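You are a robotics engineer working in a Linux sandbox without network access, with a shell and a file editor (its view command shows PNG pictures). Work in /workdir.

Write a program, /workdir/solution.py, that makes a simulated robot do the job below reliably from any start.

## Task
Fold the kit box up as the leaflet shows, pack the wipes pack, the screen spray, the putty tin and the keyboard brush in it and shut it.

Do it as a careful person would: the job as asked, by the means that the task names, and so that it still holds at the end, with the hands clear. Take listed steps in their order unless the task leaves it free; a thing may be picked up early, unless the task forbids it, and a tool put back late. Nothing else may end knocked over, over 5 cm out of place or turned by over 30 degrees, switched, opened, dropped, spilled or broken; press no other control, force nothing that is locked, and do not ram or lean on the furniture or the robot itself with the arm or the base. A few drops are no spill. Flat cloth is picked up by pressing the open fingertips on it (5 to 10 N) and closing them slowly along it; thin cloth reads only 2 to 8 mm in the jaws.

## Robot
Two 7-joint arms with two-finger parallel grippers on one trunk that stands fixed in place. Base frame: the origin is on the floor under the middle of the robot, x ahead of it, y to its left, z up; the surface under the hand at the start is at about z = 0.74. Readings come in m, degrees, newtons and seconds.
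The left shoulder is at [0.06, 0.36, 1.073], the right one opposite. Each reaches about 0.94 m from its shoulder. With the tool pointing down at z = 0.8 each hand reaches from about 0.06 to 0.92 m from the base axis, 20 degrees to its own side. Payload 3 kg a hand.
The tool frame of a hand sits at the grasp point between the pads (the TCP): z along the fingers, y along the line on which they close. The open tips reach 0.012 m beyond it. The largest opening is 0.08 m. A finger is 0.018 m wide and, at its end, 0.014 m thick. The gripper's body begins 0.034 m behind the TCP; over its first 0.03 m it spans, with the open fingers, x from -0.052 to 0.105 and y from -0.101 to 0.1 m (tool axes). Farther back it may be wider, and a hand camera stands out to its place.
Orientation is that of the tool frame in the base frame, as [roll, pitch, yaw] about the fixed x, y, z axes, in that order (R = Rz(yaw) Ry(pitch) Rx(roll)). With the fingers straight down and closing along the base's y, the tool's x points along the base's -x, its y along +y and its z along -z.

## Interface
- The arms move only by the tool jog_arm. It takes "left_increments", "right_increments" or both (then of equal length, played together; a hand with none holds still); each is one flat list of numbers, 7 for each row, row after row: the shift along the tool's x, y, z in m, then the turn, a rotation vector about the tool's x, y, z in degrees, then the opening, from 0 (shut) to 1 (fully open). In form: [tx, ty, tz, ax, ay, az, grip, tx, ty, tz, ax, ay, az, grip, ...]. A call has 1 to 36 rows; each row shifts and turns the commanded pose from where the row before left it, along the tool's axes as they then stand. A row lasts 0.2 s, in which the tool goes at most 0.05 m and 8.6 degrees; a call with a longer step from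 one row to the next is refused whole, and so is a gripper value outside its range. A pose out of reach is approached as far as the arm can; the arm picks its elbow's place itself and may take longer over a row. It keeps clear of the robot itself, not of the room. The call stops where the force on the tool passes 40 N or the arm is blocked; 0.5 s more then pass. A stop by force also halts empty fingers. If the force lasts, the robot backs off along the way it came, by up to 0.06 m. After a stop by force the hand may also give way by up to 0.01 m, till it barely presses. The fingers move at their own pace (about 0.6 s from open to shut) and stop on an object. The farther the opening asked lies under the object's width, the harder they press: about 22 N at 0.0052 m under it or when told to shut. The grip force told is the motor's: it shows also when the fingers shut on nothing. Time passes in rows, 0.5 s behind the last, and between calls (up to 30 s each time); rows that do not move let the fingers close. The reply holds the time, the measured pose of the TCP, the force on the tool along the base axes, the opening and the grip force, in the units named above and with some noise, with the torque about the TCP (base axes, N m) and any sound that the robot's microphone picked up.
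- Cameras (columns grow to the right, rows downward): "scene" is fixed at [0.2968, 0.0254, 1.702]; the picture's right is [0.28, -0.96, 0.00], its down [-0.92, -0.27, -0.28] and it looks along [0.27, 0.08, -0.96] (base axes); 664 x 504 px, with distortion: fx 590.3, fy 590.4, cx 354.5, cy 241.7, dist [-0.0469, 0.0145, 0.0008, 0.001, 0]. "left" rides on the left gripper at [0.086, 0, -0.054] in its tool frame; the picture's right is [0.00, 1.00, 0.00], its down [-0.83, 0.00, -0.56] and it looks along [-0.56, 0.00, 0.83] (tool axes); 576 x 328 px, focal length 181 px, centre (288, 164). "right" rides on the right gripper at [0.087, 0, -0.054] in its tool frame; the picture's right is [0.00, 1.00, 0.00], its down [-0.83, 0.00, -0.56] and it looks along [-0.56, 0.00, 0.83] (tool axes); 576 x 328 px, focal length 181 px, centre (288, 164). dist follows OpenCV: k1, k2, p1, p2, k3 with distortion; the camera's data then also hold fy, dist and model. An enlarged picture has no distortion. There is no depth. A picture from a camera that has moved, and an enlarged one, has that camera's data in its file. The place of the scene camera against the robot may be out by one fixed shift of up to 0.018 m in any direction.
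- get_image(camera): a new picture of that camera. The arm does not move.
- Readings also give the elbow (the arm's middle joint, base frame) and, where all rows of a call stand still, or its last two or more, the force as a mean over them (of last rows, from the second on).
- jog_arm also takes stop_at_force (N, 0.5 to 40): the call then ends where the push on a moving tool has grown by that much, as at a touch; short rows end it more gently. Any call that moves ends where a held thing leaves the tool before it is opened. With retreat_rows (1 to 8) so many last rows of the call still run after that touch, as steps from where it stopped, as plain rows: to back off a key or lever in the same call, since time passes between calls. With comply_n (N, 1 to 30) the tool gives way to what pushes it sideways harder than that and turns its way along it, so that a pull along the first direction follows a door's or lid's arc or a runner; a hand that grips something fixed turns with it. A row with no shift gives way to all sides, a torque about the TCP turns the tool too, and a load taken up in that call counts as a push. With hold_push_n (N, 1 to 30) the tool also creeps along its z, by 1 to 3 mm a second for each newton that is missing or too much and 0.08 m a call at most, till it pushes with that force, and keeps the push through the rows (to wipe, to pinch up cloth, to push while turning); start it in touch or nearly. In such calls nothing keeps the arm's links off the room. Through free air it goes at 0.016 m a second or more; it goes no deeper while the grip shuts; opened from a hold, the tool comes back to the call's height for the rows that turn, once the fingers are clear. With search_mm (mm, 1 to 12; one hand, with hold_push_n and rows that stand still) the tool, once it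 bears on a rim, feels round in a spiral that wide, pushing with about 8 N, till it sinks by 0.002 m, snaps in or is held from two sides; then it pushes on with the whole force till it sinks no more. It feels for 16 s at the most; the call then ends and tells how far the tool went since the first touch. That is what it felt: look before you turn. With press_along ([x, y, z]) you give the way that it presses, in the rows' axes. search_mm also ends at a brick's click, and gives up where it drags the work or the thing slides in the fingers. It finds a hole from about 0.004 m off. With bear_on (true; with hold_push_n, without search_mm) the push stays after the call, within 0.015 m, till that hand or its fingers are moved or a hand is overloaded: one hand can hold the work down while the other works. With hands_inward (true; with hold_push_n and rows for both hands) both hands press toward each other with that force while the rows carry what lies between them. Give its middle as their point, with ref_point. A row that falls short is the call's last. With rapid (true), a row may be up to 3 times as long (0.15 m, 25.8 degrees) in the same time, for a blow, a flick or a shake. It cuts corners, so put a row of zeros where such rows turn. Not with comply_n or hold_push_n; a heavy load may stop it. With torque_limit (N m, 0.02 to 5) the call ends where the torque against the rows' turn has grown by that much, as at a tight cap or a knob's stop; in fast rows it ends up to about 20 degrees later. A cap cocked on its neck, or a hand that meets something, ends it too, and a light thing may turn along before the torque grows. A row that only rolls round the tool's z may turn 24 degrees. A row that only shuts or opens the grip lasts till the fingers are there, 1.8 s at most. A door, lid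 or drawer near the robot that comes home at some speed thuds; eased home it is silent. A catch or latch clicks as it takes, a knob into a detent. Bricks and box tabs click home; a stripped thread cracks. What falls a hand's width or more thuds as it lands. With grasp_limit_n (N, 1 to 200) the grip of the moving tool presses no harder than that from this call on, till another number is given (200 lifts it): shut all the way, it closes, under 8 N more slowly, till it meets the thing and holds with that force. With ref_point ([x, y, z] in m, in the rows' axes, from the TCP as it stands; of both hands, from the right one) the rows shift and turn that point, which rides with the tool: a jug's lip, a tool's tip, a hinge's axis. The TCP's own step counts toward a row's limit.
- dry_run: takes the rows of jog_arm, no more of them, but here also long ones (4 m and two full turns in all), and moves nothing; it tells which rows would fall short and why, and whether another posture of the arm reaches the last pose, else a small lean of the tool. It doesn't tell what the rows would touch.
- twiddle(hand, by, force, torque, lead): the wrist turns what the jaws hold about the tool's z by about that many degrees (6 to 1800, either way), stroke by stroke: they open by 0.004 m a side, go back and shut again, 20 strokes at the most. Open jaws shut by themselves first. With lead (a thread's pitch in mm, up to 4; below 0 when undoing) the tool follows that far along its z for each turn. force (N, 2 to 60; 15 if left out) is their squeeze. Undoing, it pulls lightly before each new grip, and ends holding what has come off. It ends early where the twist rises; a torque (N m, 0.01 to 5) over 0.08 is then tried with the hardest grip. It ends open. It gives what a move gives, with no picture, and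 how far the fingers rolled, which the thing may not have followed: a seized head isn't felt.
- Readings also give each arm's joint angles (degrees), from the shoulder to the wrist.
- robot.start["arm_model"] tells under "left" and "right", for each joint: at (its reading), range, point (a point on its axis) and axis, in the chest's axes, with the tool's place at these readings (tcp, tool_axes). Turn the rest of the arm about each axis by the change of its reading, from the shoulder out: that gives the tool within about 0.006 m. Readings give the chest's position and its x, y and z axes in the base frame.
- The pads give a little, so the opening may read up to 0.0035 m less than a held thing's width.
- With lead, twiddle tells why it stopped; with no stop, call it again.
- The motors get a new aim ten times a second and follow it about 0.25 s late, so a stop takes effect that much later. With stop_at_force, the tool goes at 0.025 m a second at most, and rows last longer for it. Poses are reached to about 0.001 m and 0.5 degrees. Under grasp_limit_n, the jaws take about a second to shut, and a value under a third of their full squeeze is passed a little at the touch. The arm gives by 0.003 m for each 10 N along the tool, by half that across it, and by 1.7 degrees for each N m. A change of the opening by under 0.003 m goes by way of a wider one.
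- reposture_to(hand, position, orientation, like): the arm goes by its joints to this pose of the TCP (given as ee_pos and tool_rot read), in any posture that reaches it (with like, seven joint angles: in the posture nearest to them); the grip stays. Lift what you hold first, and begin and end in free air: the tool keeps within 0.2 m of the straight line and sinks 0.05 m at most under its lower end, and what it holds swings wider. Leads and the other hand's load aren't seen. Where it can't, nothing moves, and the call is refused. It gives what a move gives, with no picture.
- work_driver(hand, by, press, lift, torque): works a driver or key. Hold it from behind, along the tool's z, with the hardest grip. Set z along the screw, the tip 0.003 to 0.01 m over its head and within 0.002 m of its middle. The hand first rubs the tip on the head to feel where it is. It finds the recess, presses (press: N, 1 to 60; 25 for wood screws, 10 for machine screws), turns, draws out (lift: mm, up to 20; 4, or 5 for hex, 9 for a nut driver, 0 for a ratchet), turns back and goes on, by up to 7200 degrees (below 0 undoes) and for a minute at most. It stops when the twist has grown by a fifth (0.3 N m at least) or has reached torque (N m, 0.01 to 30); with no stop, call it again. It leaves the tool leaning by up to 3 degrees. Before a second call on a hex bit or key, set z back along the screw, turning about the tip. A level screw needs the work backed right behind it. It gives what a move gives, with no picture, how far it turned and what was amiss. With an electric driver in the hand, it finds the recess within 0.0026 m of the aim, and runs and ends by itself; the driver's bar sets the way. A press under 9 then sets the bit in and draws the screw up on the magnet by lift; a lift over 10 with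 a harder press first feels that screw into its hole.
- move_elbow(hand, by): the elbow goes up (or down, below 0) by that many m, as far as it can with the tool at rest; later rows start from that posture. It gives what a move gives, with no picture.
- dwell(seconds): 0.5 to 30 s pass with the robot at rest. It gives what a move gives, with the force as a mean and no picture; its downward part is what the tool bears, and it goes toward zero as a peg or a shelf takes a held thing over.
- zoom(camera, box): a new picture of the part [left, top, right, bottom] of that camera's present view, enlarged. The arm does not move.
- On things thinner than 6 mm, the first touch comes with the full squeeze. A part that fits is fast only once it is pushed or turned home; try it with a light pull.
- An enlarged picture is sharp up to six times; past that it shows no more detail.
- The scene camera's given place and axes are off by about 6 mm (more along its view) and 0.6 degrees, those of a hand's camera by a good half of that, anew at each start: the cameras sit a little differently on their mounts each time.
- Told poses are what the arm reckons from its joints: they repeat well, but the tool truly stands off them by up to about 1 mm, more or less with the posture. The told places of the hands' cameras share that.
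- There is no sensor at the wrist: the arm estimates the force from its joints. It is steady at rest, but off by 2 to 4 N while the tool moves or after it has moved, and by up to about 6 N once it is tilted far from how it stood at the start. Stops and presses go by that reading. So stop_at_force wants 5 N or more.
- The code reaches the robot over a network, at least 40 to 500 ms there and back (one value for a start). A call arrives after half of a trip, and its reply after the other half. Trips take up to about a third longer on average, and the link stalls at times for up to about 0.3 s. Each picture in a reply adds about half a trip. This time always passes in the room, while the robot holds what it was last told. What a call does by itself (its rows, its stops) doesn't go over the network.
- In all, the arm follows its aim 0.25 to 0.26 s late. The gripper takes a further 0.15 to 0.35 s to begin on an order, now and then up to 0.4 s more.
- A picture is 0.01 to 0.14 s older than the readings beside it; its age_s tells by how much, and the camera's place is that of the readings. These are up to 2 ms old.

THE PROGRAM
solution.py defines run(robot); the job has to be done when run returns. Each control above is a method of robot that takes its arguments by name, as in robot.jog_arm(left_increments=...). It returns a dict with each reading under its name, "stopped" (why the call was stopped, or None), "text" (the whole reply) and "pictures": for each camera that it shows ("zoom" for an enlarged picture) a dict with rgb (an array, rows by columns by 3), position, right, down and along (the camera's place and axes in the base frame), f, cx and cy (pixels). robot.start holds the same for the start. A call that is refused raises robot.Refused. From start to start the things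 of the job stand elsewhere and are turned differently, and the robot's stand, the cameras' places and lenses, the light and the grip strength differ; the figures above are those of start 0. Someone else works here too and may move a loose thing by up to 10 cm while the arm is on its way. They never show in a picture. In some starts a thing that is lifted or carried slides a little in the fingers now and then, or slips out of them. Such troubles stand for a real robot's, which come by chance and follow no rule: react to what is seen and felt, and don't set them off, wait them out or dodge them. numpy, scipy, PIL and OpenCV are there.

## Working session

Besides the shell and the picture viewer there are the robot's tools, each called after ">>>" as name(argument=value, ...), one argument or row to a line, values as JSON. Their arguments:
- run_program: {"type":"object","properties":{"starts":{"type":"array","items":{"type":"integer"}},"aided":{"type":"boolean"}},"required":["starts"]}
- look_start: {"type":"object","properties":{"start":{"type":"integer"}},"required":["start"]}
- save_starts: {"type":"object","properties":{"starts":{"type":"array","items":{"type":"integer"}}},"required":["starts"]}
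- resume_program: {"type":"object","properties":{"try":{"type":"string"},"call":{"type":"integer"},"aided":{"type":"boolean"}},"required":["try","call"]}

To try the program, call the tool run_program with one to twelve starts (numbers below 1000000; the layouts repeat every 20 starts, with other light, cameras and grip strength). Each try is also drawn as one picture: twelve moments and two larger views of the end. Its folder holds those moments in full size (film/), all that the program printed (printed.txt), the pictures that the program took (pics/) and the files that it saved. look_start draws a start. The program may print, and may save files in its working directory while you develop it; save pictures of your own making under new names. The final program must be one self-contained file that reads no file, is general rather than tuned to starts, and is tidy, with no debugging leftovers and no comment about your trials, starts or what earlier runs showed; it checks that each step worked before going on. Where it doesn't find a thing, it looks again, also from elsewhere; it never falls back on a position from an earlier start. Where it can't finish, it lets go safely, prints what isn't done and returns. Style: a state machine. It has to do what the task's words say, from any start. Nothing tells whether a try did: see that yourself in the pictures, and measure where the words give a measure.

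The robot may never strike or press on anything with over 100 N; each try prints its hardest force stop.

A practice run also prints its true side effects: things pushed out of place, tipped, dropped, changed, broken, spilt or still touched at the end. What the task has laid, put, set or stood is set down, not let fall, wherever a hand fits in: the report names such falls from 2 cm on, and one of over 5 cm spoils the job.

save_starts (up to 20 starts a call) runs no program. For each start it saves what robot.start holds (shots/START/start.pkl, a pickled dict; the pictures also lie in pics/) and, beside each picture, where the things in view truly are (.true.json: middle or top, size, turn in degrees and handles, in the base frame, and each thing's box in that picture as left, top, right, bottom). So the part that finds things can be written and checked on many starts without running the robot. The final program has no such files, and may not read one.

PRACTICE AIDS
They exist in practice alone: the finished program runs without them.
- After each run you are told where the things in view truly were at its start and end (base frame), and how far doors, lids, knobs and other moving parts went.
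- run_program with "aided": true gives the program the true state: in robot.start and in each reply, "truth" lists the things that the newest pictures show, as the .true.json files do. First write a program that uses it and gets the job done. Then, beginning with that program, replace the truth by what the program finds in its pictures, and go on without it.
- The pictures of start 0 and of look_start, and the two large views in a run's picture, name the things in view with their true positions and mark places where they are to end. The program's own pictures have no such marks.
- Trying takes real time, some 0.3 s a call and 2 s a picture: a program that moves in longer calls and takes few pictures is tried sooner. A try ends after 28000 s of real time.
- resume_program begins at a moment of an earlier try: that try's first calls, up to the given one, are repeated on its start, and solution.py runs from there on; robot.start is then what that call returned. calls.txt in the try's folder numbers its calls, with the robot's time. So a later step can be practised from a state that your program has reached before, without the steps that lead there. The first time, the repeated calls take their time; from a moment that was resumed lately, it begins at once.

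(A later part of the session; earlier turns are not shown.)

```bash
cd /workdir && head -c 29000 src/e_job.py
```

```text
# --------------------------------------------------------------------------------------- job

ALONG = upright(180)
TOWARD_FRONT, TOWARD_LID = upright(-90), upright(90)
TOE = vec(-FINGER_WIDTH / 2, 0, 12)
WALLS = [f'{side} wall' for side in SIDES.values()]
EARS = [name for name in PANELS if name.endswith('ear')]
LOCKED = WALLS + ['far front ear', 'near front ear', 'front', 'rim', 'inner']
WINGS = ['far wing', 'near wing']
LID_FLAPS = WINGS + ['flap']
CREASED = {'far wing': 75, 'near wing': 30, 'flap': 80}
RIM_Y, RIM_Z = -81.0, 52.0
WRIST = vec(0, 0, -207)
OVER_WALLS, OVER_LID = 68.0, 180.0
WING_ROOM = 73.0
ARM_REACH = 770.0
TRAY = [(0, -90), (80, -60), (-80, -60)]
FOR_FOLDING = Needs(
    None, [(-95, 0), (42, 165), (0, -170)], [(146, -68, 68), (126, -140, 137), (80, -215, 331), (112, 160, 280)],
    [((-145, -24), 335, 900), ((-110, -115), 350, 900), ((0, -200), 355, 900), ((-42, -215), 335, 900)],
    [((-145, 24), 335, 900), ((42, 116), 340, 900)])
FOR_CREASING = Needs(
    0, TRAY + [(-112, 175), (-112, 265), (45, 330), (-45, 330)], [(118, -114, 350), (145, 170, 300)],
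    [((0, 270), 0, 730), ((0, -81), 395, 900)],
    [((-86, 220), 350, 900), ((-68, 260), 365, 900), ((0, 330), 350, 900), ((176, 220), 0, 700)])
FOR_SHUTTING = Needs(
    -7, TRAY + [(-80, 84)], [], [((0, -200), 400, 900)], [((-100, 330), 420, 900), ((-50, 60), 0, 640)])
GO_BACK = {'pick_thing': 'check_packing', 'pack_thing': 'check_packing', 'check_lid': 'shut_lid'}
Load = namedtuple('Load', 'hand way_back opening')


def lean(direction, angle):
    """Tilts an upright tool so that its wrist goes in a level direction."""
    return rot(np.cross(Z, direction), angle)


LEANING_OUT = lean(-Y, 33) @ TOWARD_FRONT


def inner_toe(s):
    """The fingertips' edge that faces the box when an ALONG hand stands on its side s."""
    return vec(s * FINGER_WIDTH / 2, 0, 12)


def edge_of(crease, length, fold):
    """Where (outward, height) the outer corner of a panel's free edge is at this fold."""
    c, s = cs(fold)
    return crease + length * c + CARD / 2 * s, CARD / 2 + length * s - CARD / 2 * c


def outside(first_length, first, total, reach, offset=CARD / 2):
    """(outward, height) of a point off the outer face of a panel that hangs on a first, folded one."""
    (c, s), (C, S) = cs(first), cs(total)
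    return first_length * c + reach * C + offset * S, CARD / 2 + first_length * s + reach * S - offset * C


class Job:
    """The state machine: each state does one step, checks it and names the next state."""

    def __init__(self, robot):
        self.robot = robot
        self.arms = Arms(robot)
        self.cameras = {'scene': Camera(10, 0.6), 'left': Camera(2.5, 0.3), 'right': Camera(2.5, 0.3)}
        self.box = self.table = None
        self.farthest = math.inf
        self.front_hand = self.lid_hand = None
        self.spots, self.packed = {}, []
        self.holding = False
        self.load = self.held = None

    def run(self, state='survey'):
        failures = {}
        while state != 'done':
            try:
                state = self.step(state)
            except Trouble as trouble:
                print(f"{state.replace('_', ' ')}: {trouble}")
                failures[state] = failures.get(state, 0) + 1
                self.let_go()
                if failures[state] > 3:
                    print(f"not done: {state.replace('_', ' ')} and the steps after it")
                    return
                state = GO_BACK.get(state, state)

    def step(self, state):
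        return getattr(self, state)()

    # ------------------------------------------------------------------------------ helpers

    def at(self, point, R, opening=None, using=TIP):
        """The pose that puts a point of the tool on a point of the box frame."""
        box = self.box
        return Pose(box.world(point - R @ using), box.axes @ R @ np.diag([1.0, box.hand, 1.0]), opening)

    def by(self, hand, x, y, z, opening=None):
        return self.arms.shifted(hand, self.box.axes @ vec(x, y, z), opening)

    def raised(self, hand, height, opening=None):
        """The hand's pose with its tips straight above, at this height at least."""
        return self.arms.shifted(hand, max(0.0, TABLE + height + 12 - self.arms.aim[hand].p[2]) * Z, opening)

    def expect(self, **folds):
        self.box = self.box.changed({name.replace('_', ' '): angle for name, angle in folds.items()})

    def view(self, camera):
        picture = self.arms.call('get_image', camera=camera)['pictures'][camera]
        view = View(picture, self.cameras[camera], self.arms.parts())
        if self.table:
            view.leave_out_wood(self.table)
        return view

    def look(self, scans=None, views=None):
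        """Measures where the box is and the folds named in scans, each among its angles."""
        views, scans = views or [self.view(hand) for hand in HANDS], scans or {}
        spreads = {'x': 10, 'y': 10, 'yaw': 3}
        locked = LOCKED if self.box.folds['inner'] == 90 else ['rim', 'inner']
        spreads.update({name: 4 for name, angle in self.box.folds.items() if angle and name not in locked})
        spreads.update(dict.fromkeys(scans, 6))

        def refine(box):
            box = box.changed({name: box.folds[name] for name in scans})
            if scans:
                place = fit_box(views, box, spreads, (12, 5)).box
                box = box.changed({name: place.value(name) for name in spreads if name not in scans})
                for name, angles in scans.items():
                    box = box.changed({name: scan_fold(views, box, name, angles)})
            return fit_box(views, box, spreads, (5, 2.5) if scans else (12, 5, 2.5))

        fit = refine(self.box)
        if fit.share < 0.7:
            fit = max(fit, refine(climb(views, self.box)), key=lambda f: f.count)
        if fit.share < 0.45 or fit.count < 40:
            raise Trouble('the box is not where it was')
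        moved = max(np.linalg.norm(fit.box.world(p) - self.box.world(p)) for p in (-90 * Y, 250 * Y))
        self.box = fit.box
        return moved

    def approach(self, paths, scans=None):
        """Brings the hands to the ends of paths(), again if the box is then seen elsewhere."""
        self.arms.spread()
        self.arms.move(paths())
        self.arms.spread()
        for _ in range(3):
            if self.look(scans) < 12:
                return
            self.arms.move({hand: path[-1:] for hand, path in paths().items()})
        raise Trouble('the box keeps moving')

    def hold(self, hand, point, R, force, opening=None, using=TIP, direction=-Z):
        """Sets the fingertips on a point of the card and keeps it pressed down."""
        self.arms.move({hand: [self.at(point + 14 * Z, R, opening, using), self.at(point + 2 * Z, R, None, using)]},
                       step=25, rest=1)
        if not self.arms.press(hand, force, direction=self.box.axes @ direction):
            raise Trouble('the holding hand found no card under it')

    def skim(self, hand, pose):
        """Slides the toe of pose(height, gap) up to an edge, as low as it goes freely; tells that height."""
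        arms = self.arms
        for clearance in (0.9, 1.5, 2.1):
            arms.move({hand: [pose(14, 7), pose(2.5, 7)]}, step=25, rest=1)
            height = clearance + arms.aim[hand].p[2] - arms.pose(hand).p[2]
            try:
                arms.move({hand: [pose(height, 7)]}, step=0.6)
                arms.move({hand: [pose(height, -3)]}, step=2.5, rest=1)
                return height
            except Trouble:
                arms.take_aim(hand)
        raise Trouble('the fingertips drag on the table')

    def let_go(self):
        """Puts back what a hand has taken up and lifts both hands clear of everything."""
        arms, load = self.arms, self.load
        self.holding, self.load, arms.carrying = False, None, False

        def rise(hand):
            arms.move({hand: [self.raised(hand, 190)]}, step=15)

        steps = [lambda hand=hand: rise(hand) for hand in HANDS if not load or hand != load.hand]
        if load:
            steps += [lambda: arms.move({load.hand: load.way_back}, step=20),
                      lambda: arms.grip(load.hand, load.opening), lambda: rise(load.hand)]
        for step in steps:
            try:
                step()
            except Trouble as trouble:
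                print(f'letting go: {trouble}')

    def parked(self, hand):
        """A pose beside the table, out of the other hand's way and of the scene camera's view."""
        return Pose(vec(430, 470 * self.arms.chains[hand].side, TABLE + 240), ALONG, FULL_OPENING)

    def watching(self, heading=90, x=0, apart=140, height=180):
        """Poses from which both hand cameras, turned outward to this heading, see the whole box."""
        return {hand: [self.at((x, 70 + s * apart, height), upright(s * heading), FULL_OPENING)]
                for hand, s in ((self.front_hand, -1), (self.lid_hand, 1))}

    def side_hands(self):
        """The hand for each side wall, chosen so that the arms do not cross."""
        hands = (self.lid_hand, self.front_hand)
        return dict(zip((1, -1), hands if self.box.yaw * self.box.hand > 3 else hands[::-1]))

    def stagger(self, hand):
        return 1 if hand == self.lid_hand else -1

    def best_place(self, needs):
        return choose_place(self.box, needs, self.table,
                            [bulk(name, spot) for name, spot in self.spots.items() if name not in self.packed],
                            self.farthest, [self.arms.chains[h].shoulder for h in (self.front_hand, self.lid_hand)])

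    def in_tray(self, point):
        return (abs(self.box.local(point)[:2]) < (SIDE_X, BACK_Y)).all()

    def on_table(self, point):
        return point[0] > self.table.near and self.table.right < point[1] < self.table.left

    def sight(self, view, name):
        return sight(view, name, self.in_tray, CARD) or sight(view, name, self.on_table)

    def note_things(self, views):
        """Notes where the views show the things; tells the names of those that they show well."""
        seen = []
        for name in THINGS:
            sightings = [s for s in (self.sight(view, name) for view in views) if s and s.miss < 3]
            if sightings:
                self.spots[name] = min(sightings, key=lambda s: (s.miss + 1) / s.scale).spot
                seen.append(name)
        return seen

    def find_things(self, names):
        """Looks for these things, from other places too, until all of them have been seen."""
        arms, missing = self.arms, set(names)
        for y, z in ((None, None), (470, 240), (180, 220), (330, 200)):
            if y:
                arms.move({hand: [self.raised(hand, OVER_LID),
                                  self.parked(hand)._replace(p=vec(self.box.x + 20, y * arms.chains[hand].side, TABLE + z))]
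                           for hand in HANDS})
            missing -= set(self.note_things([self.view(camera) for camera in self.cameras]))
            if not missing:
                return
        raise Trouble(f"not found: {', '.join(missing)}")

    # ------------------------------------------------------------------------------- states

    def survey(self):
        """Finds the blank and, from several views with each hand, the errors of the cameras' mounts."""
        arms = self.arms
        scene = self.view('scene')
        fit = fit_box([scene], search_box(scene, None), {'x': 20, 'y': 20, 'yaw': 4})
        if fit.count < 60:
            arms.move({hand: [self.parked(hand)] for hand in HANDS})
            raise Trouble('the blank is not in view')
        self.box = fit.box
        self.lid_hand, self.front_hand = HANDS[::self.box.hand]
        goals = {hand: path[0] for hand, path in self.watching().items()}
        gaps = {hand: np.linalg.norm(goals[hand].p - arms.aim[other].p) for hand, other in zip(HANDS, HANDS[::-1])}
        for hand in sorted(HANDS, key=gaps.get, reverse=True):
            arms.swing(hand, goals[hand])
        views = []
        for station in ((90,), (0, 45, 140, 190), (90, 0, 205, 100), (180, -45)):
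            arms.move(self.watching(*station))
            views += [self.view(hand) for hand in HANDS]
        spreads = {'x': 30, 'y': 30, 'yaw': 5}
        box = fit_box(views, climb(views, self.box), spreads, (20, 12)).box
        fit = fit_box(views, box, spreads, (12, 6, 3, 2.5), [self.cameras[hand] for hand in HANDS])
        if fit.share < 0.65:
            raise Trouble('the views of the blank do not agree')
        self.box = fit.box
        fit_box([scene], self.box, {}, (25, 12, 6, 3), [self.cameras['scene']])
        self.table = find_table([scene] + views, self.box)
        self.note_things([scene] + views)
        return 'place_blank'

    def place_blank(self):
        """Pushes the blank by its edges, until both hands have room to work on it."""
        for _ in range(4):
            goal = self.best_place(FOR_FOLDING)
            if goal is None:
                break
            x, y, _ = self.box.local(goal.origin)
            if y > 15:
                self.push_blank(self.front_hand, vec(0, -190, 0), -90, y)
            elif y < -15:
                self.push_blank(self.lid_hand, vec(0, FLAP_Y + FLAP_LEN, 0), 90, -y)
            else:
                self.push_blank(self.side_hands()[-1], vec(-SIDE_X - SIDE_LEN, 40, 0), 180, x)
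        return 'start_side_walls'

    def push_blank(self, hand, edge, heading, distance):
        """Pushes with both fingertips on an edge of the blank that faces this heading."""
        arms, outward = self.arms, vec(*cs(heading), 0)

        def toes(z, gap):
            return self.at(edge + gap * outward + z * Z, upright(heading), FULL_OPENING, TOE)

        self.approach(lambda: {**self.watching(apart=240), hand: [toes(50, 7)]})
        floor = self.skim(hand, toes)
        arms.move({hand: [toes(floor, -distance)]}, step=6, rest=1)
        arms.move({hand: [toes(floor + 3, 6 - distance), toes(70, 6 - distance)]}, step=15)
        self.box = self.box.changed(dict(zip('xy', self.box.world(-distance * outward))))
        arms.move(self.watching())
        self.look()

    def start_side_walls(self):
        """Breaks the two side creases, so that both walls stand off the table."""
        for _ in range(4):
            flat = [s for s, side in SIDES.items() if self.box.folds[f'{side} wall'] < 7]
            if not flat:
                return 'fold_side_walls'
            self.lever_side_wall(flat[0])
        raise Trouble('a side wall still lies flat')

    def lever_side_wall(self, s):
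        """One hand pins the wall on side s while the other lifts the blank by the opposite edge."""
        arms, pinning, lifting = self.arms, self.side_hands()[s], self.side_hands()[-s]
        pin, pin_R = vec(s * 98, 24 * self.stagger(pinning), CARD), lean(s * X, 20 if s > 0 else 8) @ ALONG
        y = 24 * self.stagger(lifting)
        edge, height = edge_of(SIDE_X, SIDE_LEN, self.box.folds[f'{SIDES[-s]} wall'])
        self.approach(lambda: self.abreast({
            pinning: self.at(pin + 55 * Z, pin_R, FULL_OPENING, inner_toe(-s)),
            lifting: self.at((-s * 98, y, max(55, height + 25)), ALONG, 60, inner_toe(-s))}))
        contact = inner_toe(-s) - (min(height, 25) if height > 6 else 0) * Z

        def beside(z, gap=6.0):
            return self.at((-s * (edge + gap), y, z), ALONG, None, inner_toe(-s))

        arms.move({lifting: [beside(height + 18)]})
        if height <= 6:
            floor = self.skim(lifting, beside)
        else:
            floor = max(2.5, height - 25)
            arms.move({lifting: [beside(floor)]}, step=15)
            arms.move({lifting: [beside(floor, -3)]}, step=3)
        self.hold(pinning, pin, pin_R, 24, using=inner_toe(-s), direction=pin_R[:, 2])
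        if not arms.press(lifting, 10, 14, self.box.axes @ (s * X), give=0.45):
            raise Trouble('the lifting hand found no edge')
        crease = vec(s * SIDE_X, y, floor)
        spoke = self.box.local(arms.aim[lifting].p) + ALONG @ contact - crease

        def lifted(angle, slack=0.0):
            point = crease + rot(s * Y, angle) @ (spoke + slack * unit(spoke))
            return self.at(point, lean(X, angle / 5 if s < 0 else 0) @ ALONG, None, contact)

        arms.move({lifting: [lifted(a) for a in (1.5, *range(4, 49, 3))]}, step=12, rest=3)
        arms.move({lifting: [lifted(a) for a in (40, 34, 28, 22, 17)] + [lifted(13, 5), lifted(8, 9)]}, step=12)
        arms.move({pinning: [self.by(pinning, s, 0, 7), self.by(pinning, s * 3, 0, 19)]}, step=3)
        arms.move({pinning: [self.raised(pinning, 60)],
                   lifting: [self.raised(lifting, 60), self.at((-s * 98, y, 60), ALONG, None, inner_toe(-s))]})
        self.box = self.box.changed({f'{SIDES[s]} wall': 14.0})
        self.look({wall: range(0, 60, 3) for wall in WALLS if self.box.folds[wall]})

    def abreast(self, poses):
        """Paths to these poses on which the hands first part along x and then pass each other."""
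        paths = {}
        for hand, pose in poses.items():
            now, goal = self.box.local(self.arms.aim[hand].p), self.box.local(pose.p)
            paths[hand] = [pose._replace(p=self.box.world((max(goal[0], min(now[0], -100)), now[1], goal[2]))), pose]
        return paths

    def fold_side_walls(self):
        """Squeezes both side walls well past upright, so that they spring back to nearly upright."""
        arms, hands = self.arms, self.side_hands()
        start = {s: min(self.box.folds[f'{side} wall'], 70) for s, side in SIDES.items()}
        edges = {s: edge_of(SIDE_X, SIDE_LEN, start[s]) for s in SIDES}

        def toe(s, x, z, tilt=0.0):
            return self.at((s * x, 22 * self.stagger(hands[s]), z), lean(s * X, tilt) @ ALONG, 70, inner_toe(s))

        def pushing(s, fold, squeeze):
            if fold > 80:
                c, sine = cs(fold)
                z = min(32.0, 1.5 + 44 * sine - 1.5 * c)
                tilt = min(fold - 80, 55) * (0.55 if s > 0 else 0.38)
                x = SIDE_X + (1.5 + (z - 1.5) * c) / sine
                return toe(s, x - squeeze * sine, z + squeeze * c, tilt)
            x, z = edge_of(SIDE_X, SIDE_LEN, fold)
            return toe(s, x - squeeze, float(np.clip(z - min(13, edges[s][1] - 3), 3, 32)))

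        def both(steps):
            return {hands[s]: [pushing(s, max(fold, start[s]), squeeze) for fold, squeeze in steps] for s in SIDES}

        self.approach(lambda: self.abreast({hands[s]: toe(s, 100, max(55, edges[s][1] + 20)) for s in SIDES}))
        arms.move({hands[s]: [toe(s, edges[s][0] + 7, edges[s][1] + 16), pushing(s, start[s], -7)] for s in SIDES},
                  step=20)
        arms.move(both([(fold, 3) for fold in (0, 22, 30, 40, 50, 60, 70, 80, 92, 105, 118, 130)]), step=5)
        self.expect(far_wall=130, near_wall=130)
        before = self.box
        self.look(dict.fromkeys(WALLS, range(0, 150, 5)))
        x, y, _ = before.world(before.local(self.box.origin) * X)
        self.box = before.changed({'x': x, 'y': y})
        arms.move(both([(138, 3), (144, 4), (150, 5)]), step=3)
        arms.call('dwell', seconds=10)
        arms.move(both([(138, 0), (120, -3), (100, -3), (80, -4), (70, -10)]), step=10)
        arms.move({hands[s]: [toe(s, 100, 75)] for s in SIDES})
        self.expect(far_wall=88, near_wall=88, **dict.fromkeys(EARS, -16))
        self.look(dict.fromkeys(WALLS, range(0, 100, 4)))
        if min(self.box.folds[wall] for wall in WALLS) < 72:
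            raise Trouble('a side wall did not come up')
        return 'fold_front_ears'

    def sweep_ear(self, hand, s, end, top):
        """Sweeps an ear at the front (end -1) or back (end 1) of side wall s inward, up to top.

        The finger pushes low down and rises as it goes, so that the wall is not tipped inward.
        """
        name = f"{SIDES[s]} {'back' if end > 0 else 'front'} ear"
        slope = cs(self.box.folds[f'{SIDES[s]} wall'])[0]

        def behind(fold, gap=0.0, z=None, opening=30):
            c, sine = cs(fold)
            off = CARD / 2 + gap + (FINGER_THICKNESS + 5) * max(0.0, -c)
            point = (s * (SIDE_X + 15 * slope - 45 * sine + off * c), end * (EAR_Y + 45 * c + off * sine),
                     z or float(np.clip(12 + fold / 6, 12, 22)))
            R = lean(s * X, 5 * c) @ lean(end * Y, 15 + 5 * max(0.0, -c)) @ upright(90 * end)
            return self.at(point, R, opening, TOE + s * end * opening / 2 * Y)

        fold, rest = self.box.folds[name], 0.55 * top - 5
        first, clear = fold - 10 if fold > 15 else float(np.clip(fold - 10, -42, -26)), 8 + 35 * max(slope, 0)
        self.arms.move({hand: [behind(first, clear, 68, 44), behind(first, clear, 55, 44)]})
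        self.arms.move({hand: [behind(first, clear, None, 44)]}, step=15)
        self.arms.move({hand: [behind(a) for a in np.linspace(first + 10, top, 9)]}, step=15, rest=3)
        self.arms.move({hand: [behind(a) for a in np.linspace(top, rest - 10, 5)[1:]] + [behind(rest - 15, 6, 72)]},
                       step=22)
        self.box = self.box.changed({name: rest})

    def hold_base(self, goal, scans=None):
        """The lid hand holds the base down while the front hand goes to goal()."""
        front, lid = self.front_hand, self.lid_hand
        if self.holding:
            return self.arms.move({front: [goal()]})

        def apart():
            return {hand: [self.at((self.box.local(self.arms.aim[hand].p)[0] * 0.4, y, 140), ALONG)]
                    for hand, y in ((front, -130), (lid, 140))}

        self.arms.move({hand: [self.raised(hand, 75)] + path for hand, path in apart().items()})
        self.approach(lambda: {front: [goal()], lid: [self.at((42, 116, 85), ALONG, FULL_OPENING)]}, scans)
        self.hold(lid, vec(42, 116, CARD), ALONG, 17)
        self.holding = True

    def fold_front_ears(self):
        ears = {s: f'{side} front ear' for s, side in SIDES.items()}
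        scans = dict.fromkeys(ears.values(), range(-45, 100, 5))
        self.hold_base(lambda: self.at((0, -150, 110), TOWARD_FRONT, 44), scans)
        for s, ear in ears.items():
            if self.box.folds[ear] < 62:
                self.sweep_ear(self.front_hand, s, -1, 148)
        self.arms.move({self.front_hand: [self.at((0, -150, 110), TOWARD_FRONT)]})
        self.look(scans)
        if min(self.box.folds[ear] for ear in ears.values()) < 40:
            raise Trouble('a front ear still sticks out')
        return 'start_front_wall'

    def start_front_wall(self):
        """Picks the front flaps up by their edge, a little at first, until their creases are broken."""
        hand, arms = self.front_hand, self.arms

        def toe(angle, squeeze, z=0.0):
            c, s = cs(angle)
            radius = ROLL_LEN + 1 - squeeze
            return self.at((0, FRONT_Y - radius * c, z + radius * s), lean(-Y, min(1.2 * angle, 16)) @ TOWARD_FRONT, 0, TOE)

        self.hold_base(lambda: toe(0, -8, 60))
        arms.spread(hand)
        for angles in ((4, 8), (4, 8, 14, 20, 30, 40, 50)):
            floor = self.skim(hand, lambda z, gap: toe(0, -2 - gap, z))
            arms.press(hand, 9, 12, self.box.axes @ Y, give=0.45)
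            squeeze = (arms.aim[hand].p - toe(0, 0, floor).p) @ self.box.axes @ Y
            arms.move({hand: [toe(a, squeeze + min(a, 16) / 4, floor) for a in angles]}, step=12)
            arms.move({hand: [toe(angles[-1] * 0.45, squeeze + 3, floor), toe(angles[-1] * 0.4, -10, floor)]}, step=12)
        arms.move({hand: [self.at((0, -190, 110), TOWARD_FRONT)]})
        self.expect(front=16)
        self.look({'front': range(0, 45, 3)})
        if self.box.folds['front'] < 7:
            raise Trouble('the front wall still lies flat')
        return 'roll_front_wall'

    def astride(self, y, z, opening, tilt=0.0):
        """The front hand astride the front wall, with the tip of its outer pad at (y, z)."""
        return self.at((-42, y, z), lean(-Y, tilt) @ ALONG, opening, vec(0, -opening / 2, 12))

    def roll_front_wall(self):
        """One finger raises the front wall and rolls its inner half over the ears; the other backs the wall."""
        hand, arms = self.front_hand, self.arms

        def toe(y, z, tilt=0.0):
            opening = float(np.clip(y + 198, 0, 44))
            return self.at((-42, y, z), lean(-Y, tilt) @ ALONG, opening, vec(0, opening / 2 + FINGER_THICKNESS, 12))

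        def at_edge(front, total):
            y, z = outside(FRONT_LEN, front, total, 55)
            return toe(FRONT_Y - y - 1.8, z - 13.3)

        def on_face(front, total, tilt):
            y, z = outside(FRONT_LEN, front, total, 41, -0.3)
            return toe(FRONT_Y - y, z, tilt)

        self.hold_base(lambda: toe(-205, 50))
        arms.spread(hand)
        arms.move({hand: [toe(-198, 18)]}, step=25)
        arms.move({hand: [at_edge(*a) for a in ((14, 21), (20, 35), (24, 50), (26, 65), (26, 80), (26, 95), (26, 108))]},
                  step=10)
        arms.move({hand: [on_face(*a) for a in ((45, 118, 0), (60, 130, 0), (72, 146, 5), (80, 160, 12), (86, 168, 16))]},
                  step=8)
        arms.move({hand: [self.astride(*a) for a in ((-93, 44, 38, 16), (-86, 45, 30, 16), (-86, 40, 30, 12),
                                                     (-86, 34, 30, 8), (-86, 25, 30, 4), (-86, 16, 30), (-86, 14, 22))]},
                  step=3)
        self.expect(**dict.fromkeys(LOCKED, 90))
        return 'lock_front_wall'

    def lock_front_wall(self):
        """Pinches the rolled wall lower and lower until its two tabs click into their slots."""
        hand, arms, clicks = self.front_hand, self.arms, self.arms.clicks
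        for z in (14, 10, 8, 8, 8):
            width = arms.opening(hand)
            arms.move({hand: [self.astride(-86, z, width + 4)]}, step=3, rest=1)
            arms.move({hand: [self.astride(-88, z, max(9, width - 6))._replace(opening=0)]}, step=3, rest=2)
            if arms.opening(hand) < 11:
                arms.grip(hand, arms.opening(hand) + 0.5)
                arms.press(hand, 24, 5)
            if arms.clicks >= clicks + 2:
                break
        arms.move({hand: [self.astride(-94, 9, 26)]}, rest=1)
        arms.move({hand: [self.astride(-94, 70, 26), self.at((0, RIM_Y, 70), TOWARD_FRONT, FULL_OPENING)]})
        self.seat_rim()
        if arms.clicks < clicks + 2:
            raise Trouble('the tabs did not click')
        return 'make_room'

    def seat_rim(self):
        """Presses the top of the front wall level, which drives its tabs all the way home."""
        self.hold(self.front_hand, vec(0, RIM_Y, RIM_Z), TOWARD_FRONT, 22, FULL_OPENING)
        self.arms.move({self.front_hand: [self.by(self.front_hand, 0, 0, 20)]}, step=10)

    def move_box(self, needs):
        """Draws the box by its front wall to the place that suits these needs best."""
        arms, goal = self.arms, self.best_place(needs)
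        if goal is None:
            return
        self.pinch_front_wall(lambda: self.watching()[self.lid_hand][0])
        start = self.box

        def carried(hand, share, height):
            box = start.changed({n: (1 - share) * start.value(n) + share * goal.value(n) for n in ('x', 'y', 'yaw')})
            pose = arms.aim[hand]
            return Pose(box.world(start.local(pose.p) + height * Z), rot(Z, box.yaw - start.yaw) @ pose.R)

        steps = (0, 4), (0.5, 4), (1, 4), (1, 0)
        arms.move({hand: [carried(hand, *step) for step in steps] for hand in HANDS}, step=15, turn=3, rest=1)
        self.box = goal
        self.release()
        if self.look() > 20:
            raise Trouble('the box did not come along')

    def make_room(self):
        """Brings the lid onto the table, clear of the things and within reach of both hands."""
        arms = self.arms
        self.holding = False
        arms.move({hand: [self.raised(hand, 70)] for hand in HANDS}, step=20)
        arms.move(self.watching(180))
        self.find_things(THINGS)
        self.farthest = np.median([spot.p[0] for spot in self.spots.values()]) - 70
        self.move_box(FOR_CREASING)
        return 'fold_back_ears'

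    def hold_front_wall(self, goal, force, scans=None):
        """The front hand stands on the front wall, leaning out of the way, while the lid hand goes to goal()."""
        front, lid = self.front_hand, self.lid_hand
        point, R = vec(0, -86, 51), LEANING_OUT
        self.holding = False
        self.arms.move({lid: [self.raised(lid, 80)]}, step=20)
        self.approach(lambda: {front: [self.at(point + 40 * Z, R, FULL_OPENING)], lid: [goal()]}, scans)
        self.hold(front, point, R, force)

    def fold_back_ears(self):
        hand, ears = self.lid_hand, {s: f'{side} back ear' for s, side in SIDES.items()}
        scans = dict.fromkeys(ears.values(), range(-45, 105, 5))
        self.hold_front_wall(lambda: self.at((0, 150, 130), TOWARD_LID, 44), 22, scans)
        for s, ear in ea
```

```bash
cd /workdir && tail -c +29001 src/e_job.py
```

```text
rs.items():
            if self.box.folds[ear] < 75:
                self.sweep_ear(hand, s, 1, 176)
        self.arms.move({hand: [self.at((0, 170, 130), TOWARD_LID)],
                        self.front_hand: [self.raised(self.front_hand, 90)]}, step=25)
        self.look(scans)
        if min(self.box.folds[ear] for ear in ears.values()) < 65:
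            raise Trouble('a back ear still sticks out')
        return 'start_lid_flaps'

    def pinch_front_wall(self, goal, x=0):
        """The front hand takes the tray by its front wall at x, while the lid hand goes to goal()."""
        hand, arms = self.front_hand, self.arms
        self.approach(lambda: {hand: [self.at((x, RIM_Y, 85), ALONG, 30)], self.lid_hand: [goal()]})
        arms.move({hand: [self.at((x, RIM_Y, 65), ALONG)]})
        if arms.lower(hand, self.at((x, RIM_Y, 26 + x / 10), ALONG), 12) > 5:
            raise Trouble('a finger landed on the front wall')
        self.load = Load(hand, [arms.aim[hand]._replace(opening=0)], 30)
        arms.grip(hand, 0)
        if not 6 < arms.opening(hand) < 14:
            raise Trouble('the fingers missed the front wall')
        return arms.aim[hand]

    def release(self):
        """Opens the hand that holds something and lifts it off."""
        hand, _, opening = self.load
        self.arms.grip(hand, opening)
        self.load, self.arms.carrying = None, False
        self.arms.move({hand: [self.raised(hand, 100)]}, step=20)

    def tipped(self, pose, pivot, axis, angle, share=1.0):
        """A pose carried round a level axis of the box frame; the tool turns by a share of the angle."""
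        centre, axis = self.box.world(pivot), self.box.hand * self.box.axes @ axis
        return Pose(centre + rot(axis, angle) @ (pose.p - centre), rot(axis, angle * share) @ pose.R, pose.opening)

    def start_lid_flaps(self):
        """Breaks the creases of both wings and the flap: each is pinned while the tray is tipped toward it."""
        front, lid, arms = self.front_hand, self.lid_hand, self.arms
        flat = [name for name in LID_FLAPS if self.box.folds[name] < 9]

        def lever(name, pin, R, opening, heel, outward, tip):
            arms.move({lid: [self.at(pin + 55 * Z, R, opening, heel)]})
            arms.spread(lid)
            self.hold(lid, pin, R, 28, using=heel, direction=R[:, 2])
            arms.move({front: [tip(a) for a in (10, 20, 30, 40, 50)]}, step=25, rest=2)
            arms.move({front: [tip(a) for a in (40, 30, 21)]}, step=25, rest=1)
            arms.move({lid: [self.by(lid, *(3 * outward + 10 * Z)), self.by(lid, *(8 * outward + 60 * Z))]}, step=10)
            arms.move({front: [tip(a) for a in (10, 0)]}, step=25, rest=1)
            self.box = self.box.changed({name: 16})

        def pitched(angle):
            back = self.tipped(self.at((0, 108, 1.5), ALONG, None, 0 * TIP), (0, FLAP_Y, 1.5), -X, angle)
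            pose = self.tipped(home, (0, 108, 1.5), -X, max(0.6 * angle, angle - 14))
            return pose._replace(p=pose.p + back.p - self.box.world((0, 108, 1.5)))

        def lever_wing(s, tilt, share):
            lever(f'{SIDES[s]} wing', vec(s * 94, 220, CARD), lean(s * X, tilt) @ ALONG, 60, inner_toe(-s), s * X,
                  lambda angle: self.tipped(home, (s * WING_X, 0, 1.5), s * Y, angle, share))

        def waiting():
            return self.at((0, 220, 110), ALONG, 60)

        if 'near wing' in flat:
            home = self.pinch_front_wall(waiting, 46)
            lever_wing(-1, 8, 0.4)
            self.release()
        if set(flat) - {'near wing'}:
            home = self.pinch_front_wall(waiting)
            if 'far wing' in flat:
                lever_wing(1, 22, 0.8)
            if 'flap' in flat:
                lever('flap', vec(0, 312, CARD), lean(Y, 10) @ TOWARD_LID, 70, TOE * (-1, 1, 1), Y, pitched)
            self.release()
        arms.move({lid: [self.at((0, 300, 130), TOWARD_LID)]})
        self.look(dict.fromkeys(flat, range(0, 40, 3)))
        if min(self.box.folds[name] for name in LID_FLAPS) < 8:
            raise Trouble('a wing or the flap still lies flat')
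        return 'crease_lid_flaps'

    def crease_lid_flaps(self):
        """Creases the far wing and the flap till they stay square, and the near wing so that it springs out.

        That spring against the side wall is what keeps the lid shut.
        """
        front, lid, arms = self.front_hand, self.lid_hand, self.arms
        self.approach(lambda: {front: [self.at((0, 20, 100), TOWARD_FRONT, 60), self.at((0, 150, 80), TOWARD_FRONT)],
                               lid: [self.at((0, 330, 100), lean(Y, 22) @ TOWARD_LID, FULL_OPENING)]})
        self.hold(front, vec(0, 150, CARD), TOWARD_FRONT, 32)

        def crease(name, top, reach, tilt, lowest, finger):
            def behind(fold, squeeze):
                x, z = edge_of(0, reach, fold)
                if fold >= 90 - tilt:
                    c, s = cs(fold)
                    x, z = edge_of(0, reach - 8, fold)
                    return finger(x - squeeze * s, z + squeeze * c)
                low = max(lowest, z - 8)
                return finger(x - (z - low) * math.tan(math.radians(tilt)) - squeeze, low)

            start, rest = min(self.box.folds[name], 80), 0.55 * top
            arms.move({lid: [finger(reach + 10, 60), behind(start - 2, -10)]}, step=25)
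            arms.move({lid: [behind(a, 5 if a < 80 else 3.5) for a in (start - 2, *range(25, top, 15), top) if a >= start - 2]},
                      step=8, rest=15 if name == 'flap' else 4)
            arms.move({lid: [behind(a, -5) for a in np.linspace(top - 20, rest - 30, 4)] + [finger(reach - 5, 62)]}, step=15)
            self.box = self.box.changed({name: rest})

        for s, side in SIDES.items():
            if self.box.folds[f'{side} wing'] < CREASED[f'{side} wing']:
                crease(f'{side} wing', 170 if s > 0 else 100, 38.2, 5, 4, lambda out, z: self.at(
                    (s * (WING_X + out), 255, z), lean(s * X, 5) @ lean(Y, 22) @ TOWARD_LID, FULL_OPENING, vec(0, s * 40, 12)))
        if self.box.folds['flap'] < CREASED['flap']:
            crease('flap', 170, FLAP_LEN, 15, 5.5,
                   lambda out, z: self.at((0, FLAP_Y + out, z), lean(Y, 15) @ TOWARD_LID, 40, TOE))
        arms.move({front: [self.by(front, 0, 0, 15), self.raised(front, 100)], lid: [self.raised(lid, 110)]}, step=20)
        self.look(dict.fromkeys(LID_FLAPS, range(0, 110, 4)))
        if any(self.box.folds[name] < least for name, least in CREASED.items()):
            raise Trouble('a wing or the flap did not stay up')
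        return 'raise_back_wall'

    def raise_back_wall(self):
        """Tips the tray onto its back, which creases the back wall and leaves the lid off the table."""
        front, lid, arms = self.front_hand, self.lid_hand, self.arms
        home = self.pinch_front_wall(lambda: self.at((0, 260, 130), TOWARD_LID))
        arms.move({lid: [self.parked(lid)._replace(p=self.box.world((60, 560, 260)))]})
        poses = [self.tipped(home, (0, BACK_Y, 1.5), -X, a) for a in range(0, 91, 10)]
        poses = [pose for pose in poses if np.linalg.norm(pose.p + pose.R @ WRIST - arms.chains[front].shoulder) < 745]
        arms.move({front: poses[1:]}, rest=15)
        arms.move({front: poses[-2::-1]}, rest=1)
        self.release()
        self.expect(back=35)
        arms.move(self.watching())
        self.look({'back': range(0, 60, 3)})
        if self.box.folds['back'] < 17:
            raise Trouble('the back wall did not stay up')
        return 'pick_thing'

    def pick_thing(self):
        """Takes up the next thing, looking at it from close by until it is seen to lie still."""
        arms, name = self.arms, next(name for name in THINGS if name not in self.packed)
        width = THINGS[name].size[1]
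        self.find_things([name])
        for _ in range(5):
            spot = self.spots[name]
            reach = {hand: np.linalg.norm((spot.p - arms.chains[hand].shoulder)[:2]) for hand in HANDS}
            hands = sorted((hand for hand in HANDS if reach[hand] < max(720, min(reach.values()) + 1)), key=reach.get)
            if reach[hands[0]] > ARM_REACH:
                self.draw_nearer(hands[0], name)
                continue
            relief = Relief(self.box.solids() + [bulk(n, s) for n, s in self.spots.items() if n != name])
            hand, pose, shift = choose_grasp(name, spot, hands, relief)
            hover = pose._replace(p=pose.p + 55 * Z)
            if np.linalg.norm(arms.aim[hand].p - hover.p) < 6 and abs(to_rotvec(arms.aim[hand].R.T @ pose.R)[2]) < 20:
                break
            self.fly(hand, hover)
            if name not in self.note_things([self.view(hand)]):
                self.find_things([name])
        else:
            raise Trouble(f'the {name} does not lie still')
        arms.move({hand: [hover, pose._replace(p=pose.p + 20 * Z)]}, step=20)
        if arms.lower(hand, pose) > 4:
            raise Trouble(f'a finger landed on something beside the {name}')
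        self.load = Load(hand, [Pose(pose.p + shift + lift * Z, pose.R) for lift in (OVER_WALLS, 1)], width + 7)
        arms.move({hand: [arms.shifted(hand, shift, width + 7)]}, step=6, rest=1)
        arms.grip(hand, 0)
        arms.carrying = True
        arms.move({hand: [self.raised(hand, 25)]}, step=10, rest=1)
        if abs(arms.opening(hand) - width + 2) > 6:
            raise Trouble(f'the {name} is not in the fingers')
        lying = pose.R.T @ spot.R
        squared = rot(Z, -wrap(math.degrees(math.atan2(lying[1, 0], lying[0, 0])), 180)) @ lying
        self.held = (name, Spot(pose.R.T @ (spot.p - pose.p - shift) * (1, 0, 1), squared))
        return 'pack_thing'

    def draw_nearer(self, hand, name):
        """Sets the leaning fingertips on a thing that lies too far to be grasped and slides it closer."""
        arms, kind, spot = self.arms, THINGS[name], self.spots[name]
        top = spot.p + spot.R @ vec(*kind.body.mean(0)[:2], kind.size[2])
        way = (arms.chains[hand].shoulder - top) * (1, 1, 0)
        excess = np.linalg.norm(way) - ARM_REACH
        R = lean(unit(way), min(25.0, 3 + excess / 3.5)) @ ALONG
        self.fly(hand, Pose(top - R @ TIP + 25 * Z, R, 0))
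        arms.move({hand: [arms.shifted(hand, -20 * Z)]}, step=10, rest=1)
        if arms.press(hand, 6):
            arms.move({hand: [arms.shifted(hand, (excess + 30) * unit(way))]}, step=8, rest=1)
        arms.move({hand: [self.raised(hand, 90)]}, step=20)
        arms.move({hand: [Pose(arms.aim[hand].p + 90 * unit(way), ALONG, FULL_OPENING)]})
        self.find_things([name])

    def fly(self, hand, goal):
        """Takes a hand to a goal, over the lid unless it is near already; the other hand makes way."""
        arms, other = self.arms, HANDS[hand == 'left']
        if np.linalg.norm(arms.aim[other].p - self.parked(other).p) > 5:
            arms.move({other: [self.raised(other, OVER_LID), self.parked(other)]})
        if np.linalg.norm(arms.aim[hand].p - goal.p) > 35 or abs(to_rotvec(arms.aim[hand].R.T @ goal.R)[2]) > 30:
            arms.move({hand: [self.raised(hand, OVER_LID), goal._replace(p=vec(*goal.p[:2], TABLE + OVER_LID + 12))]})
            arms.spread(hand)
        arms.move({hand: [goal]}, step=30)

    def slot(self, name):
        """A thing's place in the tray, evened out between a wing and the neighbour in its row."""
        (x, y), low, high = THINGS[name].slot, -WING_ROOM, WING_ROOM
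        for other in self.packed:
            if THINGS[other].slot[1] * y > 0:
                xs = self.box.local(bulk(other, self.spots[other]))[:, 0]
                return ((low + xs.min()) / 2 if x < 0 else (xs.max() + high) / 2), y
        return x, y

    def pack_thing(self):
        """Carries the thing round the lid, sees how it sits in the fingers and sets it down in its slot."""
        arms, hand, (name, grip) = self.arms, self.load.hand, self.held
        kind, start = THINGS[name], self.box.local(arms.aim[hand].p)
        hover = self.at((*kind.slot, OVER_WALLS), ALONG)
        detour = [self.at((200, 90, OVER_WALLS), ALONG)] if start[1] > 90 else []
        arms.move({hand: [self.raised(hand, OVER_WALLS), *detour, hover]}, step=25, rest=1)
        tool, view = arms.pose(hand), self.view(hand)
        guess = Spot(tool.p + tool.R @ grip.p, tool.R @ grip.R)
        hull, _ = patch(view, kind, OVER_WALLS, lambda point: np.linalg.norm(point - tool.p) < 60)
        if hull is None or abs(arms.opening(hand) - kind.size[1] + 2) > 6:
            raise Trouble(f'the {name} has left the fingers')
        spot = fit_thing(view, kind, hull, guess, vec(6, 0, 2, 0, 0, 0), UP_AND_DOWN).spot
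        corners = self.box.local(bulk(name, spot))
        shift = vec(*self.slot(name), CARD) - (*corners.mean(0)[:2], corners[:, 2].min())
        goal = Pose(tool.p + self.box.axes @ shift, self.at(Z, ALONG).R)
        arms.move({hand: [goal._replace(p=vec(*goal.p[:2], tool.p[2]))]})
        if arms.lower(hand, goal._replace(p=goal.p - Z), 8) > 9:
            raise Trouble(f'the {name} met something on its way down')
        self.load = self.load._replace(opening=kind.size[1] + 5)
        self.release()
        self.packed.append(name)
        return 'check_packing'

    def check_packing(self):
        """Looks into the tray; what does not lie flat in it, clear of the wings and the flap, is packed again."""
        self.arms.move({hand: [self.raised(hand, OVER_LID)] + path for hand, path in self.watching().items()})
        self.arms.spread()
        views = [self.view(hand) for hand in HANDS]
        self.look(views=views)
        seen = self.note_things(views)
        for name in self.packed:
            corners = self.box.local(bulk(name, self.spots[name]))
            off = abs(corners.mean(0)[:2] - THINGS[name].slot)
            if name not in seen or abs(corners[:, 0]).max() > WING_ROOM + 1.5 or (off > (9, 20)).any():
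                self.packed.remove(name)
                raise Trouble(f'the {name} does not lie in its place')
        return 'pick_thing' if len(self.packed) < len(THINGS) else 'turn_to_shut'

    def turn_to_shut(self):
        """Draws the packed box out to where the lid hand has room behind the lid."""
        self.arms.move(self.watching(180))
        self.move_box(FOR_SHUTTING)
        return 'shut_lid'

    def shut_lid(self):
        """One finger lifts the lid from behind and the other tucks the near wing in as it comes down."""
        front, lid, arms = self.front_hand, self.lid_hand, self.arms

        def behind(back, fold, reach, x, tilt, roll=21.7):
            y, z = outside(BACK_LEN, back, back + fold, reach, 1.5 - FULL_OPENING * cs(roll)[1])
            R = rot((0, *cs(back + fold)), roll) @ lean(Y, tilt) @ TOWARD_LID
            return self.at((x, BACK_Y + y, z), R, FULL_OPENING, TOE - FULL_OPENING / 2 * Y)

        def on_top(fold):
            return behind(90, fold, 100, -85, 15, 0)

        def tucking(y, z):
            return self.at((0, y, z), LEANING_OUT, FULL_OPENING, TOE)

        low = self.box.folds['back'] - 5
        self.hold_front_wall(lambda: self.at((0, 320, 230), TOWARD_LID, FULL_OPENING), 28)
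        arms.move({lid: [behind(low, 0, 190, -118, 42), behind(low, 0, 147, -118, 42)]})
        arms.spread(lid)
        arms.move({lid: [behind(*a) for a in ((44, 1, 147, -118, 42), (58, 2, 145, -118, 45), (72, 4, 140, -118, 50),
                                              (85, 6, 135, -118, 56), (87, 6, 100, -118, 56),
                                              (90, 15, 100, -118, 60), (90, 30, 100, -118, 60))]}, step=25)
        arms.move({lid: [behind(90, 30, 100, -70, 60)]}, step=10, rest=1)
        arms.move({lid: [behind(90, fold, 100, -70, 90 - fold) for fold in (45, 55, 65)]}, step=10, stop_at_force=12)
        arms.move({lid: [behind(90, 65, 100, -85, 25, roll) for roll in (12, 0)] + [on_top(70)]}, step=10)
        arms.move({front: [tucking(-80, 64), tucking(-68, 64)]}, step=4, rest=1)
        arms.move({lid: [on_top(75), on_top(80)]}, step=5, stop_at_force=18)
        arms.move({front: [tucking(-95, 70), tucking(-130, 120)]}, step=15)
        arms.move({lid: [on_top(85), on_top(90)]}, step=5, stop_at_force=18)
        arms.move({lid: [self.by(lid, 0, 0, -2)]}, step=2, rest=20)
        arms.move({lid: [self.by(lid, 0, 0, 12)]}, step=4)
        arms.move({lid: [self.raised(lid, 110), *self.watching()[lid]]})
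        self.seat_rim()
        return 'check_lid'

    def check_lid(self):
        """Sees that the lid has stayed down, with both wings inside."""
        self.arms.move({hand: [self.raised(hand, 120)] + path for hand, path in self.watching().items()})
        self.expect(back=90, lid=90, near_wing=90)
        self.look({'lid': range(30, 93, 3), 'back': range(30, 93, 3), **dict.fromkeys(WINGS, range(0, 100, 15))})
        if min(self.box.folds[name] for name in ['back', 'lid'] + WINGS) < 80:
            raise Trouble('the lid is not shut')
        return 'done'


def run(robot):
    Job(robot).run()
```

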